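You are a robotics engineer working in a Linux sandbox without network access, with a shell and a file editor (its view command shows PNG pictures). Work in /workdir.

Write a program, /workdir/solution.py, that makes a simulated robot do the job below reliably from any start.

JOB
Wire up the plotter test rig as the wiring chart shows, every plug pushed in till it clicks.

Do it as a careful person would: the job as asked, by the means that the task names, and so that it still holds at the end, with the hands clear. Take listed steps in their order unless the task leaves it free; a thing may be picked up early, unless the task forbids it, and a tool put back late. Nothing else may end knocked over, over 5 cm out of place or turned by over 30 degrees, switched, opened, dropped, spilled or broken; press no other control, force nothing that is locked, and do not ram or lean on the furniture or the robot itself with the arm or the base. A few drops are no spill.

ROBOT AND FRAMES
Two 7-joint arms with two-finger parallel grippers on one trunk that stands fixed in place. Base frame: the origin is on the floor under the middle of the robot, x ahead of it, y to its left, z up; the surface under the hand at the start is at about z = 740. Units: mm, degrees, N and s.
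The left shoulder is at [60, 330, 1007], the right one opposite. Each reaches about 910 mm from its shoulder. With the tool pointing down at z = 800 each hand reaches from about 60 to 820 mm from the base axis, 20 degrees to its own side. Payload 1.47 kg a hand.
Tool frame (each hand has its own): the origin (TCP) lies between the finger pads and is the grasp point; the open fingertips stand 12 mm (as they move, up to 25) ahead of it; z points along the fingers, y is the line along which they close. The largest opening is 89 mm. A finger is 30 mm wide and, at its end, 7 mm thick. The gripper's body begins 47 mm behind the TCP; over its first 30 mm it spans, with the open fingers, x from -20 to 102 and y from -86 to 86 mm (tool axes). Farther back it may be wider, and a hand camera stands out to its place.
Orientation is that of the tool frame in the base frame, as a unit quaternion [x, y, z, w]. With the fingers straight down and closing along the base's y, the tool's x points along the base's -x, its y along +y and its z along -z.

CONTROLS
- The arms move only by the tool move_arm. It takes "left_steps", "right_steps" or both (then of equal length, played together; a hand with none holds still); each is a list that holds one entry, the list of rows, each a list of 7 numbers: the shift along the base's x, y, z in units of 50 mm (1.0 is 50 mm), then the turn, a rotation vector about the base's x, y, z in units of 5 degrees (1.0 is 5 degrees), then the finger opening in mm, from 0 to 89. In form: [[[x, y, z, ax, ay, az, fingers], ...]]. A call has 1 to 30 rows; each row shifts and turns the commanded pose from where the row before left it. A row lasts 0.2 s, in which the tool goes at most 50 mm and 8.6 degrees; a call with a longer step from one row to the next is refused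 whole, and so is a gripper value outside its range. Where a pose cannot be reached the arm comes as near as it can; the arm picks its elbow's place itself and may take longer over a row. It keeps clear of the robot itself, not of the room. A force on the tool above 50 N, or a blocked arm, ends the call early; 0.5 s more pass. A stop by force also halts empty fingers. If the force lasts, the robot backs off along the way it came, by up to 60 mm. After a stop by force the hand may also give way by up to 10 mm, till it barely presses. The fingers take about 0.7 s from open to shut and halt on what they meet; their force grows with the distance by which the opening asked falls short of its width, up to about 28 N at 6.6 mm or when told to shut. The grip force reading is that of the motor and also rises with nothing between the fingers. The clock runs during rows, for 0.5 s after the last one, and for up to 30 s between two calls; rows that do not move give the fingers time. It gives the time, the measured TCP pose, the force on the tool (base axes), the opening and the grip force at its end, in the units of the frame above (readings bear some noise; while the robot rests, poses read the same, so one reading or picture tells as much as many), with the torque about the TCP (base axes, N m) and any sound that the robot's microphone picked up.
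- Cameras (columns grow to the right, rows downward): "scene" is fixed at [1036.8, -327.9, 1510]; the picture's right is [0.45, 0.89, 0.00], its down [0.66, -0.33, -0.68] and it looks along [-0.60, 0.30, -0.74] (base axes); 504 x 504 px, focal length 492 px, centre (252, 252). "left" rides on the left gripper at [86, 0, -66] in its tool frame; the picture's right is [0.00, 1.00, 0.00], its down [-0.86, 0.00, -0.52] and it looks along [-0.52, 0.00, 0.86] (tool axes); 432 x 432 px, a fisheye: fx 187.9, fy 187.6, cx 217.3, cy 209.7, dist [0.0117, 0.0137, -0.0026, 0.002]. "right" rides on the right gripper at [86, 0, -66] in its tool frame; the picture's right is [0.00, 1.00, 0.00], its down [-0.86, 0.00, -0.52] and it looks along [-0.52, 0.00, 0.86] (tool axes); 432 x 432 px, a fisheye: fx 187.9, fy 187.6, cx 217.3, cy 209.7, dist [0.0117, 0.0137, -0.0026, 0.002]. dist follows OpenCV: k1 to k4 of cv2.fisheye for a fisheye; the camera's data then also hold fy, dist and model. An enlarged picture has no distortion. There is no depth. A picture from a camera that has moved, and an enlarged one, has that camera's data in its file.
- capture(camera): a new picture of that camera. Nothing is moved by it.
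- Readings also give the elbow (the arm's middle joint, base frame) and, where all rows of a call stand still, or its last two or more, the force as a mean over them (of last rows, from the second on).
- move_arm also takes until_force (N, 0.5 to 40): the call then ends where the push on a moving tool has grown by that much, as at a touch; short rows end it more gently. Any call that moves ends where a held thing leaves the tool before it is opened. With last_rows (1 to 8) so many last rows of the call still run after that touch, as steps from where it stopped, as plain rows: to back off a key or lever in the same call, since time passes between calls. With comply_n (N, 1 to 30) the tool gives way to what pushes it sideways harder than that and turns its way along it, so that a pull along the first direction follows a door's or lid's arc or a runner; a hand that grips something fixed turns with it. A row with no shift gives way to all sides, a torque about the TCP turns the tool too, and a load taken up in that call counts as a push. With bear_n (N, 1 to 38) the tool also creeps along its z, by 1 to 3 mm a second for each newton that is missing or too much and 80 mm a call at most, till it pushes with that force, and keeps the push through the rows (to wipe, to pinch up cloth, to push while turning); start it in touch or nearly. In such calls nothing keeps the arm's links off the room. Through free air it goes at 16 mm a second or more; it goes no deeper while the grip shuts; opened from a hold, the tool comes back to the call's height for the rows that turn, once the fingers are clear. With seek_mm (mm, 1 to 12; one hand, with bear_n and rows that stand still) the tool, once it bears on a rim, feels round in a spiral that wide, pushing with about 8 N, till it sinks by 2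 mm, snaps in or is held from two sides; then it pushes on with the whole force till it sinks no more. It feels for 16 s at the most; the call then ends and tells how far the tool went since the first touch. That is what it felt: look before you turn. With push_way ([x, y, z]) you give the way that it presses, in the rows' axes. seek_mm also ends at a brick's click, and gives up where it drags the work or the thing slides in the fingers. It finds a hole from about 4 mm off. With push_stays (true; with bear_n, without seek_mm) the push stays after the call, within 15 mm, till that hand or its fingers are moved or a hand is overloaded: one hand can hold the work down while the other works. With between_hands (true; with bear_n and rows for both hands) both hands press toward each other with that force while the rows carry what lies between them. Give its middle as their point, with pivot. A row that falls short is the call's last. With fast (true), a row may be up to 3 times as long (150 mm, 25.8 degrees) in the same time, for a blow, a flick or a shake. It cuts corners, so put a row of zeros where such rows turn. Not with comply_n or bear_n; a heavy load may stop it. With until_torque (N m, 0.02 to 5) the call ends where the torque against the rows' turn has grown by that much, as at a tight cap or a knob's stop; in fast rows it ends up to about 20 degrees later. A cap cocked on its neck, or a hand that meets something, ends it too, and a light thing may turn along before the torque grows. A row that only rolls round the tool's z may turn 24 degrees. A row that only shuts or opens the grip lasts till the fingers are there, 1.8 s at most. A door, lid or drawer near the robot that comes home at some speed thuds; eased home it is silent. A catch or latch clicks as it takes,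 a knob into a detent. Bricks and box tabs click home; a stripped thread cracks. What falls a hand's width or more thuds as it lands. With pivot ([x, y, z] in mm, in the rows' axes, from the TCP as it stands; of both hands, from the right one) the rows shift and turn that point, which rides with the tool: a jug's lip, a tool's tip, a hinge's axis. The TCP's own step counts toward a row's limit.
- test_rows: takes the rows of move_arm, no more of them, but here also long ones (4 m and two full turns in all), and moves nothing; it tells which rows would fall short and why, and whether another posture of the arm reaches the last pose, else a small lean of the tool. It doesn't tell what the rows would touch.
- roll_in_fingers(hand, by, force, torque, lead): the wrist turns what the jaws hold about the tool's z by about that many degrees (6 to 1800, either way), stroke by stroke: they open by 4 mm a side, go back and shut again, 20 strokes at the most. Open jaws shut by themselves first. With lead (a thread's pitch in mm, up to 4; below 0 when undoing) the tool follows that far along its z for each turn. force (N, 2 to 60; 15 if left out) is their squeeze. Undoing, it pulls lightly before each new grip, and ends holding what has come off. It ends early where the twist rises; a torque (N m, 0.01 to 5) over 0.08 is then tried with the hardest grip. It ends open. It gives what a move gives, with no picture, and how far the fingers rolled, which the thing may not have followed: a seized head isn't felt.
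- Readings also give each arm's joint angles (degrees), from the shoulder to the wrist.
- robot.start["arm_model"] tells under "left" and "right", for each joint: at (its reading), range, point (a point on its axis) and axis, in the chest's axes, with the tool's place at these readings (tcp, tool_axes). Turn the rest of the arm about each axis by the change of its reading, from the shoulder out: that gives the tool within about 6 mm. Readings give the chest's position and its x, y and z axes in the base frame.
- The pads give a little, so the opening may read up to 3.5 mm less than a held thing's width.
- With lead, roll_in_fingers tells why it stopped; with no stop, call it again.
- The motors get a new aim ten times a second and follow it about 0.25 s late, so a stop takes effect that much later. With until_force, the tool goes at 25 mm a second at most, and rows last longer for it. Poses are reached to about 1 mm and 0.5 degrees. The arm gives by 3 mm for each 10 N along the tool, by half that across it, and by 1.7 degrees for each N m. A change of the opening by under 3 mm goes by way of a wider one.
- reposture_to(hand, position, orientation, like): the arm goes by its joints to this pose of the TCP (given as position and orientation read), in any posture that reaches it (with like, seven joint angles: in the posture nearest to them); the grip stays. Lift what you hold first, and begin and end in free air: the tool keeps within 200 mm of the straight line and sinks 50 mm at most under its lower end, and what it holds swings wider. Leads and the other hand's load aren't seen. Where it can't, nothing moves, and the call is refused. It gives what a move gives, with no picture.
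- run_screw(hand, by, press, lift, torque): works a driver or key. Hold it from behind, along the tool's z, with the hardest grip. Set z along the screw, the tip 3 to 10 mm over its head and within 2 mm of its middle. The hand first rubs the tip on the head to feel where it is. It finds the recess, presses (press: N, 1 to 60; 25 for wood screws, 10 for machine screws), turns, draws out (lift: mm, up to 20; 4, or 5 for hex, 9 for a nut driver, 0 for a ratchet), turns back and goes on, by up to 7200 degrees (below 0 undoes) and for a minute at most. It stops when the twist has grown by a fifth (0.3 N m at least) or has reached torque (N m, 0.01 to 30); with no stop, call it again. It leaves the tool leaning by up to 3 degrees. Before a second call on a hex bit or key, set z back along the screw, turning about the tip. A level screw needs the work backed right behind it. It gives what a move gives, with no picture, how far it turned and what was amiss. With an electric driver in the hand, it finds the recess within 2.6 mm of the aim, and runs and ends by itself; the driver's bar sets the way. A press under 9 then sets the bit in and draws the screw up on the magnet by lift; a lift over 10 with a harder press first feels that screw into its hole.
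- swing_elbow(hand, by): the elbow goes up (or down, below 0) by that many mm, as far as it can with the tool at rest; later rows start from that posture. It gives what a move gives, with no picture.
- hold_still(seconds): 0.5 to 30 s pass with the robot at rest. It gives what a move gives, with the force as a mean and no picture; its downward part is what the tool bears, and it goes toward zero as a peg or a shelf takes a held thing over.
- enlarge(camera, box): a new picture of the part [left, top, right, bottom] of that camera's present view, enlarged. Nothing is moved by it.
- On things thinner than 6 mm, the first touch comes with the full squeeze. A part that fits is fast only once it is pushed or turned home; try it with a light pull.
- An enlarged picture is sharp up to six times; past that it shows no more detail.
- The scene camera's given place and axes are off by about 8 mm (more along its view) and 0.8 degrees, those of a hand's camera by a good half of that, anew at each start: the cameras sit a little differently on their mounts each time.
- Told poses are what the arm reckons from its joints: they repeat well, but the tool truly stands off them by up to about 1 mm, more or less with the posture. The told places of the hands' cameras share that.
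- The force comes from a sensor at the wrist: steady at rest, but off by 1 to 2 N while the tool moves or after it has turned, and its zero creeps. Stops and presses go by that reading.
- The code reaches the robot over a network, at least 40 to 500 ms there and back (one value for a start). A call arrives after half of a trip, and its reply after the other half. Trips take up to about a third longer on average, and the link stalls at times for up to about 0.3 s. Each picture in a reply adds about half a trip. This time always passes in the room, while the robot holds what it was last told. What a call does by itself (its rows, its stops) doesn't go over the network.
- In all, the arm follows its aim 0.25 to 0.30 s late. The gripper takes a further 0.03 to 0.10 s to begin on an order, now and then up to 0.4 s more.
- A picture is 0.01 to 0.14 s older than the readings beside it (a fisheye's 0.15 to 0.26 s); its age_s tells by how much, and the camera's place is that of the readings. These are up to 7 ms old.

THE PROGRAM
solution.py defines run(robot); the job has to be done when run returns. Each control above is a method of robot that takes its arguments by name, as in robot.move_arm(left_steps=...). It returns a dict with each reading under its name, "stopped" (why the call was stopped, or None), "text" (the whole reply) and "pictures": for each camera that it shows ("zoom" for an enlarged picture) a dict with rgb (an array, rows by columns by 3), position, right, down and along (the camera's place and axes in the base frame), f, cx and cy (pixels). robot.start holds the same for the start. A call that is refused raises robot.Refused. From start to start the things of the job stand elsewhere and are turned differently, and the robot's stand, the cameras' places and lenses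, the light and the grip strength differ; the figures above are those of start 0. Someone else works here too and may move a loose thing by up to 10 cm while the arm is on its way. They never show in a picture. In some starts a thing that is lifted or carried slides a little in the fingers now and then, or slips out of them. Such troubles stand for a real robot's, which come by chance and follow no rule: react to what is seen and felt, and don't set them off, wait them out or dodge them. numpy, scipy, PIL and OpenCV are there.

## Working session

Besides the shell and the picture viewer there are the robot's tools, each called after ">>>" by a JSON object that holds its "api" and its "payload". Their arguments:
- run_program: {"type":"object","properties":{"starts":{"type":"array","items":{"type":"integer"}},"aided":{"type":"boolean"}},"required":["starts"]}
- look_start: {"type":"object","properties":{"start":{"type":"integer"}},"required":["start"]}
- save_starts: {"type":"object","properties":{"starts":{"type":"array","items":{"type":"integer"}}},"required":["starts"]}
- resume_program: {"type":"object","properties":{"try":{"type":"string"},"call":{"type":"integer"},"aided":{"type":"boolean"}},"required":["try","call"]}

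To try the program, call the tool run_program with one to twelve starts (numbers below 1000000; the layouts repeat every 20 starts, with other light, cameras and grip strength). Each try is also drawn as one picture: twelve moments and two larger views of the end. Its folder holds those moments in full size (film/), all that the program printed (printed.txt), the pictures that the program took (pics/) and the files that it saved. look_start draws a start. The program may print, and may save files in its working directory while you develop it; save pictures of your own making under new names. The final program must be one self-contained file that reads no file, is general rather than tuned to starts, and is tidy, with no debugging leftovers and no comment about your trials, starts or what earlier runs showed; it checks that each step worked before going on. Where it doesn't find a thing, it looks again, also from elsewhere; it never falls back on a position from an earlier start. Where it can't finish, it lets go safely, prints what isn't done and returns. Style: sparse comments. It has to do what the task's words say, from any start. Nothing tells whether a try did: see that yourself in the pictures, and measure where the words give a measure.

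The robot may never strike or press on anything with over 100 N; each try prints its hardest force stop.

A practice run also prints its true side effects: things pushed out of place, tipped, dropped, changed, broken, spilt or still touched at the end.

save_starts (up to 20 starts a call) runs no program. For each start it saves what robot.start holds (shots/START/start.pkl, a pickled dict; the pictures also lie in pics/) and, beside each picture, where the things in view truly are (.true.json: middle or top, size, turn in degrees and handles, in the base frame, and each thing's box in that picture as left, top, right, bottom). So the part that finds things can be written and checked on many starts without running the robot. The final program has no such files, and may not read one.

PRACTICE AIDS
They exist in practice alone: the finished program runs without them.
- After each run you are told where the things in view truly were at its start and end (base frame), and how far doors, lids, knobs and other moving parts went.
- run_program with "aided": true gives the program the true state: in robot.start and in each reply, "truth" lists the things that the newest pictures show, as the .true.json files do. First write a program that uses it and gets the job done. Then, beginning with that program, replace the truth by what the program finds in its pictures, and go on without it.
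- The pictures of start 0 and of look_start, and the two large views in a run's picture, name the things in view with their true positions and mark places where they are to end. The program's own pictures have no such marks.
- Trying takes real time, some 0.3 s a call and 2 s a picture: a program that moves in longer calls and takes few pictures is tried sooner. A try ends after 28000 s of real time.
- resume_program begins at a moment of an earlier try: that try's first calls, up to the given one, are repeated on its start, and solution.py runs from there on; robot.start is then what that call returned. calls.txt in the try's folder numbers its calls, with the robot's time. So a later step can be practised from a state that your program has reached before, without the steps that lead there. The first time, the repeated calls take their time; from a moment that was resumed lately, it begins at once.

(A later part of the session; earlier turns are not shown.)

```bash
cd /workdir && wc -l src/*.py debug.py && cat src/a_base.py src/b_rig.py
```

```text
  154 src/a_base.py
  171 src/b_rig.py
  153 src/c_plug.py
  139 src/d_arm.py
  469 src/e_job.py
   78 debug.py
 1164 total
"""Wire the plotter test rig as its chart shows.

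Lengths are in mm and angles in degrees. A plug's own frame has its origin in the middle of
the coloured body, y toward the nose and z across the thin side. The rig's frame has its
origin on the table under the middle of the controller's front, with y into the sockets.
"""
import itertools
from collections import namedtuple

import cv2
import numpy as np
from scipy.optimize import least_squares, linear_sum_assignment
from scipy.spatial.transform import Rotation

TABLE_Z = 740.0
COLOURS = ("red", "yellow", "green", "blue")
UP = np.array([0.0, 0.0, 1.0])


class Trouble(Exception):
    """A step did not work; the job may go on by looking again."""


def unit(v):
    v = np.asarray(v, float)
    return v / np.maximum(np.linalg.norm(v, axis=-1, keepdims=True), 1e-9)


def length(v):
    return np.linalg.norm(v, axis=-1)


def turn(vector):
    return Rotation.from_rotvec(vector, degrees=True).as_matrix()


def turn_vector(matrix):
    return Rotation.from_matrix(matrix).as_rotvec(degrees=True)


def wrap(angle):
    return (angle + 180.0) % 360.0 - 180.0


def heading(v):
    """The yaw that turns the base's y onto v."""
    return np.degrees(np.arctan2(-v[0], v[1]))


def lattice(*ranges):
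    return np.array(list(itertools.product(*ranges)), float)


class Pose(namedtuple("Pose", "at axes")):
    def world(self, local):
        return np.asarray(local, float) @ self.axes.T + self.at

    def local(self, world):
        return (np.asarray(world, float) - self.at) @ self.axes

    def then(self, other):
        return Pose(self.world(other.at), self.axes @ other.axes)

    def inverse(self):
        return Pose(-self.at @ self.axes, self.axes.T)

    def moved(self, shift):
        return Pose(self.at + shift, self.axes)


class View:
    """A picture with its camera; fix is the error of the camera's mount (shift, turn)."""

    def __init__(self, picture, fix):
        self.rgb = np.asarray(picture["rgb"], np.float32)
        self.focal = np.array([picture["f"], picture.get("fy") or picture["f"]])
        self.centre = np.array([picture["cx"], picture["cy"]])
        self.dist = picture.get("dist")
        axes = np.array([picture["right"], picture["down"], picture["along"]], float).T
        self.told = Pose(np.asarray(picture["position"], float), axes)
        self.correct(fix)

    def correct(self, fix):
        self.pose = self.told.then(Pose(fix[:3], turn(fix[3:])))

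    def pixels(self, local):
        if self.dist is None:
            flat = local[..., :2] / np.maximum(local[..., 2:], 1e-3)
        else:
            angle = np.arctan2(length(local[..., :2]), local[..., 2])
            angle = angle * np.polyval([*self.dist[::-1], 1.0], angle ** 2)
            flat = unit(local[..., :2]) * angle[..., None]
        return flat * self.focal + self.centre - 0.5

    def project(self, points):
        return self.pixels(self.pose.local(points))

    def sees(self, points, margin=0):
        uv = self.project(points)
        return ((uv >= margin) & (uv <= np.array(self.rgb.shape[1::-1]) - 1 - margin)).all(-1)

    def sample(self, points):
        return look_up(self.rgb, self.project(points))


def look_up(image, uv):
    uv = np.clip(uv, -9, 9999).astype(np.float32)
    return cv2.remap(image, uv[..., 0], uv[..., 1], cv2.INTER_LINEAR)


class Sheet:
    """A grid of points on the x-y plane of a pose, for looking at that plane squarely."""

    def __init__(self, pose, x_range, y_range, step):
        self.pose, self.step = pose, step
        self.corner = np.array([x_range[0], y_range[1]], float)
        columns, rows = np.meshgrid(np.arange(round((x_range[1] - x_range[0]) / step) + 1),
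                                    np.arange(round((y_range[1] - y_range[0]) / step) + 1))
        self.points = self.point(np.dstack([columns, rows]))

    def point(self, uv):
        xy = self.corner + np.asarray(uv, float) * [self.step, -self.step]
        return self.pose.world(np.concatenate([xy, np.zeros_like(xy[..., :1])], -1))

    def pixel(self, points):
        return (self.pose.local(points)[..., :2] - self.corner) / [self.step, -self.step]


def level(z):
    return Pose(np.array([0.0, 0.0, z]), np.eye(3))


def tint(rgb, colour):
    """How much each pixel has of a colour; it counts as that colour from 1 on."""
    r, g, b = np.moveaxis(rgb, -1, 0)
    top = rgb.max(-1) + 25.0
    if colour == "red":
        return (r - np.maximum(g, b) - 1.5 * np.maximum(g - b, 0)) / top / 0.17
    if colour == "green":
        return (g - np.maximum(r, b) - 2) / top / 0.09
    if colour == "blue":
        return (b - np.maximum(r, g) - np.maximum(r - g, 0) - 4) / top / 0.11
    if colour == "purple":
        return (b - g) / top / 0.05
    return ((np.minimum(r, g) - b) / top - 0.25) / 0.17


def blobs(mask):
    count, labels, stats, _ = cv2.connectedComponentsWithStats(mask.astype(np.uint8))
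    return [(labels == i, stats[i]) for i in range(1, count) if stats[i, 4] >= 6]


def disc(radius):
    return cv2.getStructuringElement(cv2.MORPH_ELLIPSE, (2 * radius + 1, 2 * radius + 1))


# ---------------------------------------------------------------- the rig and its chart

BOARD_Z, BOARD_BEHIND = 76.0, 35.0
SOCKET_Z, SOCKET_PITCH = 39.0, 40.0
CONTROLLER_X = SOCKET_PITCH * np.array([-1.5, -0.5, 0.5, 1.5])
CHART_FOOT, CHART_LEAN = 88.0, 28.0
UPRIGHT = turn([90, 0, 0])


def find_board(view):
    """The rig's rough pose, from the green circuit board with the purple drivers."""
    sheet = Sheet(level(TABLE_Z + BOARD_Z), (150, 1000), (-300, 500), 1.5)
    rgb = view.sample(sheet.points)
    purple = tint(rgb, "purple") > 1
    solid = cv2.morphologyEx((tint(rgb, "green") > 1.1).astype(np.uint8), cv2.MORPH_CLOSE, disc(9))
    best, most = None, 30
    for mask, stats in blobs(cv2.morphologyEx(solid, cv2.MORPH_OPEN, disc(3))):
        if stats[4] < 1200:
            continue
        corners = sheet.point(cv2.boxPoints(cv2.minAreaRect(cv2.findNonZero(mask.astype(np.uint8)))))
        short, long = sorted([corners[1] - corners[0], corners[2] - corners[1]], key=length)
        if 120 < length(long) < 180 and 30 < length(short) < 70 and (purple & mask).sum() > most:
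            most = (purple & mask).sum()
            back = np.cross(UP, long)
            axes = turn([0, 0, heading(back * np.sign(back[1]))])
            best = Pose(corners.mean(0) - axes @ [0, BOARD_BEHIND, BOARD_Z], axes)
    return best


def front_of(rig, x=0.0):
    return rig.then(Pose(np.array([x, 0.0, SOCKET_Z]), UPRIGHT))


def socket_pattern(step, outlined):
    x, z = np.meshgrid(np.arange(-round(8.5 / step), round(8.5 / step) + 1) * step,
                       np.arange(-round(5.5 / step), round(5.5 / step) + 1) * step)
    outside = np.maximum(np.abs(x) - 5.9, np.abs(z) - 3.35)
    pattern = np.exp(-(outside / 0.6) ** 2) if outlined else np.tanh((outside + 0.35) / 0.5)
    return pattern.astype(np.float32)


def socket_matches(view, sheet, outlined):
    """For each point of the sheet, how well an empty socket fits there."""
    grey = np.log(view.sample(sheet.points).mean(-1) + 25)
    pattern = socket_pattern(sheet.step, outlined)
    rows, columns = (n // 2 for n in pattern.shape)
    fit = np.pad(cv2.matchTemplate(grey, pattern, cv2.TM_CCOEFF_NORMED), ((rows,) * 2, (columns,) * 2))
    seen = cv2.erode(view.sees(sheet.points).astype(np.uint8), np.ones(pattern.shape, np.uint8))
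    return fit * seen


def peak(fit):
    row, column = np.unravel_index(fit[1:-1, 1:-1].argmax(), fit[1:-1, 1:-1].shape) + np.array([1, 1])
    three = np.array([fit[row, column - 1:column + 2], fit[row - 1:row + 2, column]])
    bend = np.minimum(three[:, 0] - 2 * three[:, 1] + three[:, 2], -1e-6)
    offset = np.clip(0.5 * (three[:, 0] - three[:, 2]) / bend, -1, 1)
    return np.array([column, row]) + offset, fit[row, column]


def find_socket(view, front, outlined, within):
    """Where the view shows the socket that is expected at the origin of front, or None."""
    sheet = Sheet(front, (-within - 9, within + 9), (-within - 6, within + 6), 0.25)
    uv, fit = peak(socket_matches(view, sheet, outlined))
    return sheet.point(uv) if fit > (0.45 if outlined else 0.7) else None


def find_controller_sockets(view, rig):
    """Pixels of the controller's sockets, by their place in the row."""
    sheet = Sheet(front_of(rig), (-90, 90), (-22, 22), 0.25)
    fit = cv2.dilate(socket_matches(view, sheet, True), disc(8))
    total = sum(np.roll(fit, -round(x / sheet.step), 1) for x in CONTROLLER_X)
    total[:, np.abs(np.arange(total.shape[1]) * sheet.step - 90) > 18] = 0
    shift = sheet.point(peak(cv2.blur(total, (9, 9)))[0]) - sheet.pose.at
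    found = {i: find_socket(view, front_of(rig, x).moved(shift), True, 4)
             for i, x in enumerate(CONTROLLER_X)}
    return {i: view.project(point) for i, point in found.items() if point is not None}


def find_device_sockets(view, rig):
    """The rig's x of each socket that the view shows beside the controller."""
    sheet = Sheet(front_of(rig), (-320, 320), (-10, 10), 0.5)
    fit = socket_matches(view, sheet, False)
    xs = rig.local(sheet.points[0])[:, 0]
    grey = view.sample(sheet.points).mean(-1)
    fit[cv2.blur(grey, (15, 7)) > 0.85 * cv2.blur(grey, (51, 31))] = 0
    fit[:, np.abs(xs) < 100] = 0
    found = []
    while fit.max() > 0.75:
        found.append(rig.local(sheet.point(peak(fit)[0]))[0])
        fit[:, np.abs(xs - found[-1]) < 45] = 0
    return found


def adjust(rig, sightings):
    """Fit the rig's pose and the camera's mount to sightings (view, socket, pixel)."""
    def placed(q):
        return Pose(rig.at + q[6:9], turn([0, 0, q[9]]) @ rig.axes)

    def misses(q):
        for view in {s[0] for s in sightings}:
            view.correct(q[:6])
        seen = [(view.project(front_of(placed(q), CONTROLLER_X[i]).at) - uv) * 600 / view.focal
                for view, i, uv in sightings]
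        return np.concatenate([*seen, q[:3] / 5, q[3:6] / 0.5, q[6:] / [20, 20, 20, 3]])

    best = least_squares(misses, np.zeros(10), loss="soft_l1")
    return placed(best.x), best.x[:6], float(np.median(np.abs(best.fun[:-10])))


def socket_label(view, rig, x, on_controller):
    """The number or name written over a socket, cut out as a grey picture, or None."""
    half_width = 10 if on_controller else 27
    sheet = Sheet(front_of(rig, x), (-half_width, half_width), (9, 27), 0.3)
    if not view.sees(sheet.points).all():
        return None
    grey = view.sample(sheet.points).mean(-1)
    ink = (grey - np.median(grey)) * (1 if on_controller else -1)
    rows, columns = grey.shape
    boxes = np.array([s[:4] for _, s in blobs(ink > 0.5 * np.percentile(ink, 97))
                      if s[1] > 0 and s[1] + s[3] < rows and s[3] > 0.25 * rows])
    if not len(boxes):
        return None
    left, top = np.maximum(boxes[:, :2].min(0) - [5, 1], 0)
    right, bottom = (boxes[:, :2] + boxes[:, 2:]).max(0) + [5, 1]
    return grey[top:bottom, left:right]


def chart_plane(rig):
    return rig.then(Pose(np.array([0.0, CHART_FOOT, 0.0]), turn([90 - CHART_LEAN, 0, 0])))


def chart_rows(view, rig):
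    """For each lead's colour, grey pictures of what stands at the two ends of its line."""
    plane = chart_plane(rig)
    sheet = Sheet(plane, (-300, 300), (40, 300), 1.0)
    rgb = view.sample(sheet.points)
    rows = {}
    for colour in COLOURS:
        for mask, (_, _, width, height, _) in blobs(tint(rgb, colour) > 1.2):
            if 140 < width < 230 and height < 35:
                v, u = np.nonzero(mask)
                line = np.polyfit(u, v, 1)
                left, right = sheet.point([[end, np.polyval(line, end)] for end in (u.min(), u.max())])
                along, normal = unit(right - left), plane.axes[:, 2]
                axes = np.array([along, np.cross(normal, along), normal]).T
                ends = [Sheet(Pose(left, axes), (-65, 0), (-17, 25), 0.7),
                        Sheet(Pose(right, axes), (0, 140), (-17, 25), 0.7)]
                rows[colour] = [view.sample(end.points).mean(-1) for end in ends]
    return rows


def likeness(label, patch):
    """How well the label is found in the patch, at any size."""
    best = 0.0
    for height in np.arange(16, 48, 0.5):
        scale = height / len(label)
        sized = cv2.resize(label, None, fx=scale, fy=scale, interpolation=cv2.INTER_LINEAR)
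        if sized.shape[1] <= patch.shape[1]:
            sized = cv2.GaussianBlur(sized, (0, 0), 0.8)
            best = max(best, cv2.matchTemplate(patch, sized, cv2.TM_CCOEFF_NORMED).max())
    return best


def pair_off(patches, labels):
    """For each patch of the chart, the index of the label that reads the same, or None."""
    alike = np.array([[likeness(label, patch) for label in labels] for patch in patches])
    rows, columns = linear_sum_assignment(-alike)
    sure = (alike.argmax(1) == columns).all() and alike[rows, columns].min() > 0.8
    return list(columns) if sure else None
```

```bash
cd /workdir && cat src/c_plug.py src/d_arm.py
```

```text
# ---------------------------------------------------------------- plugs

PLUG_WIDTH, PLUG_HEIGHT, BODY_END, NOSE_END, BOOT_END = 16.0, 13.0, 13.0, 22.0, -23.0
LYING_Z = TABLE_Z + PLUG_HEIGHT / 2
SIGNS = lattice([-1, 1], [-1, 1], [-1, 1])


def block(half, bevel):
    return np.vstack([SIGNS * (np.array(half) - bevel * (1 - way)) for way in np.eye(3)])


def ring(radius, y):
    angles = np.linspace(0, 2 * np.pi, 16, endpoint=False)
    return np.array([radius * np.cos(angles), 0 * angles + y, radius * np.sin(angles)]).T


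PARTS = {"boot": np.vstack([ring(4.1, -BODY_END), ring(2.75, BOOT_END)]),
         "body": block([PLUG_WIDTH / 2, BODY_END, PLUG_HEIGHT / 2], 1.2),
         "nose": block([5.0, 4.5, 2.5], 0.4) + [0, NOSE_END - 4.5, 0]}
SPOTS = {"body": lattice([-5, 0, 5], [-9, -3, 3, 9.5], [5]),
         "beside": np.vstack([lattice([-13, 13], [-8, 0, 8], [0]), lattice([-8, 8], [-23, 22], [0])]),
         "boot": lattice([-1, 1], [-17, -20], [1.5]),
         "nose": lattice([-2, 2], [18.5, 20.5], [2.5]),
         "by nose": np.array([[-9, 21, 0], [9, 21, 0], [0, 28, 0]], float)}


def whiteness(rgb):
    return rgb.min(-1) / (rgb.max(-1) + 25)


def plug_scores(view, colour, guess, steps):
    """How much like a plug the view looks with guess changed by each step (shift, turn)."""
    turns = turn(steps[:, 3:])
    rgb = {name: view.sample(guess.world(np.einsum("nij,mj->nmi", turns, spots) + steps[:, None, :3]))
           for name, spots in SPOTS.items()}
    body, beside = (np.clip(tint(rgb[name], colour) - 0.5, 0, 1).mean(1) for name in ("body", "beside"))
    bright = rgb["body"].max(-1).mean(1, keepdims=True) + 10
    boot = np.clip((0.95 - rgb["boot"].max(-1) / bright) / 0.55, 0, 1).mean(1)
    nose = whiteness(rgb["nose"]) - whiteness(rgb["by nose"]).mean(1, keepdims=True)
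    return 0.5 * (body - beside) + 0.25 * boot + 0.25 * np.clip(nose / 0.14, 0, 1).mean(1)


def stepped(pose, step):
    return pose.then(Pose(step[:3], turn(step[3:])))


def best_step(view, colour, guess, steps):
    scores = plug_scores(view, colour, guess, steps)
    near = np.flatnonzero(scores > scores.max() - 0.03)
    near = near[length(steps[near, 3:] - steps[scores.argmax(), 3:]) < 30]
    return stepped(guess, steps[near].mean(0)), float(scores.max())


def lying_plugs(view, colour, x_range, y_range):
    """The plugs of this colour that lie in that part of the table, as (score, pose), best first."""
    sheet = Sheet(level(LYING_Z + 3), x_range, y_range, 1.5)
    mask = (tint(view.sample(sheet.points), colour) > 1).astype(np.float32)
    full = cv2.filter2D(mask, -1, disc(5) / disc(5).sum())
    full *= (cv2.blur(mask, (27, 27)) < 0.55) & view.sees(sheet.points, 4)
    steps = lattice(range(-6, 7, 2), range(-6, 7, 2), [0], [0], [0], range(-180, 180, 10))
    finer = lattice(range(-3, 4), range(-3, 4), [0], [0], [0], range(-16, 17, 4))
    found = []
    for _ in range(8):
        if full.max() < 0.6:
            break
        row, column = np.unravel_index(cv2.blur(full, (5, 5)).argmax(), full.shape)
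        cv2.circle(full, (int(column), int(row)), 9, 0, -1)
        seed = Pose(sheet.point([column, row]) - 3 * UP, np.eye(3))
        plug, score = best_step(view, colour, best_step(view, colour, seed, steps)[0], finer)
        if score > 0.55:
            found.append((score, plug))
    return distinct(found)


def distinct(found):
    kept = []
    for score, plug in sorted(found, key=lambda item: -item[0]):
        if all(length(plug.at - other.at) > 13 for _, other in kept):
            kept.append((score, plug))
    return kept


def outline(view, plug, held):
    """Points on the plug's visible outline: their part, place on the plug and outward way."""
    order = list(PARTS) if plug.local(view.pose.at)[1] < 0 else list(PARTS)[::-1]
    names, places, ways, nearer = [], [], [], []
    for name in order:
        corners = PARTS[name]
        uv = view.project(plug.world(corners)).astype(np.float32)
        hull = cv2.convexHull(uv, returnPoints=False).ravel()
        for a, b in zip(hull, np.roll(hull, -1)):
            count = max(1, round(length(corners[b] - corners[a]) / 1.5))
            way = unit((uv[b] - uv[a])[::-1] * [1, -1])
            if held and name == "body" and abs(way[0]) > 0.9:
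                continue
            for share in (np.arange(count) + 0.5) / count:
                place = corners[a] + share * (corners[b] - corners[a])
                pixel = (uv[a] + share * (uv[b] - uv[a])).tolist()
                if place[1] > BOOT_END + 1 and all(
                        cv2.pointPolygonTest(shape, pixel, True) < -2 for shape in nearer):
                    names.append(name)
                    places.append(place)
                    ways.append(way)
        nearer.append(uv[hull])
    return np.array(names), np.array(places), np.array(ways)


def edges_near(view, colour, plug, reach, held):
    """The outline's points with the pixels of the edges found across them and their strength."""
    names, places, ways = outline(view, plug, held)
    per_mm = view.focal[0] / length(plug.at - view.pose.at)
    offsets = np.arange(-round(reach * 10) - 8, round(reach * 10) + 9) * 0.1 * per_mm
    start = view.project(plug.world(places))
    lines = start[:, None] + ways[:, None] * offsets[:, None]
    aside = ways[:, None, ::-1] * [1, -1] * 0.3 * per_mm
    rgb = sum(look_up(view.rgb, lines + k * aside) for k in (-1, 0, 1)) / 3
    coloured = np.clip(tint(rgb, colour) / 2, 0, 1)
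    looks = np.select([names[:, None] == "body", names[:, None] == "nose"],
                      [coloured, whiteness(rgb) * 4], -np.log(rgb.max(-1) + 15) * 1.5)
    looks = cv2.blur(looks.astype(np.float32), (7, 1))
    change = np.clip(looks[:, 3:-13] - looks[:, 13:-3], 0, 1)
    slope = length(rgb[:, 10:-6] - rgb[:, 6:-10]) / (length(rgb[:, 8:-8]).mean(1, keepdims=True) + 30)
    strength = change * slope * np.exp(-0.5 * (offsets[8:-8] / (reach * per_mm)) ** 2)
    best = strength.argmax(1)
    weights = np.sqrt(np.clip(strength.max(1) / 0.12, 0, 1))
    return places, ways, start + ways * offsets[8:-8][best, None], weights, per_mm


def fit_plug(view, colour, guess, doubt, held=False, start=(0,) * 6):
    """The plug's pose from its outline, and the share of the outline that bears it out.

    doubt tells how far off guess may be, along and about the plug's own axes.
    """
    step = np.array(start, float)
    for reach in (3.0, 2.0, 1.2, 0.8, 0.6):
        places, ways, edges, weights, per_mm = edges_near(view, colour, stepped(guess, step), reach, held)

        def misses(q):
            return ((view.project(stepped(guess, q).world(places)) - edges) * ways).sum(1) / per_mm

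        for _ in range(3):
            trust = weights / np.sqrt(1 + (misses(step) / (0.3 * reach)) ** 2) / 0.3
            step = solve(lambda q: np.concatenate([misses(q) * trust, q / np.array(doubt)]), step)
    return stepped(guess, step), float(np.mean((np.abs(misses(step)) < 0.35) & (weights > 0.4)))


def solve(misses, start):
    """One step of Gauss and Newton toward the least squared misses."""
    now = misses(start)
    slopes = np.array([misses(start + 0.01 * way) - now for way in np.eye(len(start))]).T / 0.01
    return start - np.linalg.lstsq(slopes, now, rcond=None)[0]


# ---------------------------------------------------------------- arms

FACING = np.array([[0.0, -1.0, 0.0], [-1.0, 0.0, 0.0], [0.0, 0.0, -1.0]])
FINGERTIP, FINGER_HALF = 24.7, 15.0
HAND_LENGTH, WRIST_OFFSET, ARM_LENGTH = 247.0, 76.0, 640.0
PICTURE_SIZE, SHARPEST_BOX = 432, 72


def attitude(yaw=0.0, tilt=0.0, roll=0.0):
    """Tool axes, fingers down and camera toward -y; tilt points them to +y, roll to +x."""
    return Rotation.from_euler("ZYX", [yaw, -roll, tilt], degrees=True).as_matrix() @ FACING


def hand_points(opening):
    """Points on the skin of the fingers, knuckles, body and camera, in the tool frame."""
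    inner, across = opening / 2, np.linspace(-FINGER_HALF, FINGER_HALF, 5)
    half = np.vstack([lattice(across, [inner, inner + 7], [FINGERTIP, 20]),
                      lattice(across, [inner, inner + 7, inner + 13.5], [16.5, 8, 0, -10, -20]),
                      lattice([-6, 6], [inner / 2 + 37], [-28]), lattice([-6, 6], [61], [-41]),
                      lattice([-24, 0, 24], [0, 25, 51], [-47]),
                      lattice([-37, 0, 37], [0, 25, 51], [-72, -100, -140, -190, -240]),
                      lattice([70, 104], [22], [-50, -90])])
    return np.vstack([half, half * [1, -1, 1]])


class Arm:
    def __init__(self, robot, side):
        self.robot, self.side, self.reading = robot, side, robot.start
        self.shoulder = np.array([60.0, 330.0 if side == "left" else -330.0, 1007.0])
        self.middle_yaw = 55.0 if side == "left" else 110.0
        self.opening = min(self.gap, 89.0)
        self.fix = np.zeros(6)
        self.lens = View(robot.start["pictures"][side], self.fix)
        self.mount = self.pose.inverse().then(self.lens.told)
        self.sounds = ""

    @property
    def pose(self):
        return Pose(np.array(self.reading[self.side + "_position"], float),
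                    Rotation.from_quat(self.reading[self.side + "_orientation"]).as_matrix())

    @property
    def gap(self):
        return float(self.reading[self.side + "_finger_gap"])

    def angles(self, axes):
        yaw, roll, tilt = Rotation.from_matrix(axes @ FACING).as_euler("ZYX", degrees=True)
        return np.array([self.middle_yaw + wrap(yaw - self.middle_yaw), tilt, -roll])

    def spare(self, tool):
        """By how many mm the arm is longer than it need be to put the tool there."""
        x, y, z = tool.local(self.shoulder) + [0, 0, HAND_LENGTH]
        twist = self.angles(tool.axes)[0] - heading(tool.at - self.shoulder) - 180
        if abs(twist) > 160:
            return -abs(twist)
        return ARM_LENGTH - np.hypot(z, np.hypot(x, y) - WRIST_OFFSET)

    def path(self, goals, stride=35.0):
        """Poses a row apart from here through the goals, never turning past the wrist's ends."""
        poses = [self.pose]
        for goal in goals:
            start = poses[-1]
            first, last = self.angles(start.axes), self.angles(goal.axes)
            count = int(np.ceil(max(length(goal.at - start.at) / stride,
                                    np.abs(last - first).sum() / min(8.0, stride), 1)))
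            poses += [Pose(start.at + share * (goal.at - start.at), attitude(*first + share * (last - first)))
                      for share in np.arange(1, count + 1) / count]
        return poses

    def play(self, steps, **options):
        """Run rows of (shift, turn); tells why they were stopped, or None."""
        rows = [[*map(float, step / np.repeat([50, 5], 3)), float(self.opening)] for step in steps]
        for first in range(0, len(rows), 30):
            self.reading = self.robot.move_arm(**{self.side + "_steps": [rows[first:first + 30]]}, **options)
            self.sounds += f" {self.reading.get('heard') or ''}"
            if self.reading["stopped"]:
                break
        return self.reading["stopped"]

    def glide(self, goals, stride=35.0, **options):
        poses = self.path(goals, stride)
        return self.play([np.concatenate([b.at - a.at, turn_vector(b.axes @ a.axes.T)])
                          for a, b in zip(poses, poses[1:])], **options)

    def move(self, *goals, stride=35.0, within=None):
        """Go through free air; with within, trim the last pose to that many mm."""
        stopped = self.glide(goals, stride)
        for _ in range(3):
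            if stopped or not within or length(self.pose.at - goals[-1].at) <= within:
                break
            stopped = self.glide(goals[-1:])
        if stopped or length(self.pose.at - goals[-1].at) > 8:
            raise Trouble(f"the {self.side} arm did not get there ({stopped or 'it fell short'})")

    def feel(self, goal, force=5.0):
        """Go gently until something is touched; tells how far short of the goal that was."""
        self.glide([goal], 5.0, until_force=force)
        return length(self.pose.at - goal.at)

    def set_fingers(self, opening):
        self.opening = opening
        self.play(np.zeros((1, 6)))

    def capture(self):
        self.play(np.zeros((1, 6)))
        return View(self.robot.capture(camera=self.side)["pictures"][self.side], self.fix)

    def look_at(self, points, rest=True):
        """An enlarged picture that takes in these points."""
        if rest:
            self.play(np.zeros((1, 6)))
        camera = self.pose.then(self.mount).then(Pose(self.fix[:3], turn(self.fix[3:])))
        uv = self.lens.pixels(camera.local(points))
        half = np.clip((uv.max(0) - uv.min(0)).max(), SHARPEST_BOX, 220) / 2
        middle = np.clip((uv.max(0) + uv.min(0)) / 2, half, PICTURE_SIZE - half)
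        box = [int(round(edge)) for edge in (*middle - half, *middle + half)]
        return View(self.robot.enlarge(camera=self.side, box=box)["pictures"]["zoom"], self.fix)

    def viewpoint(self, point, axes, distance):
        """The tool's pose from which its camera sees the point, clear of the fingers."""
        sight = turn([0, 8, 0]) @ self.mount.axes[:, 2]
        return Pose(point - axes @ (self.mount.at + distance * sight), axes)


class Obstacles:
    """Boxes that the hand keeps off, each a pose with its lower and upper corner."""

    def __init__(self, boxes):
        self.at = np.array([pose.world(np.add(low, high) / 2) for pose, low, high in boxes])
        self.axes = np.array([pose.axes for pose, _, _ in boxes])
        self.half = np.array([np.subtract(high, low) / 2 for _, low, high in boxes])

    def room(self, tool, opening):
        """The least distance of the hand from any box; below 0 inside one."""
        local = (tool.world(hand_points(opening))[None] - self.at[:, None]) @ self.axes
        outside = np.abs(local) - self.half[:, None]
        return float((length(np.maximum(outside, 0)) + np.minimum(outside.max(-1), 0)).min())
```

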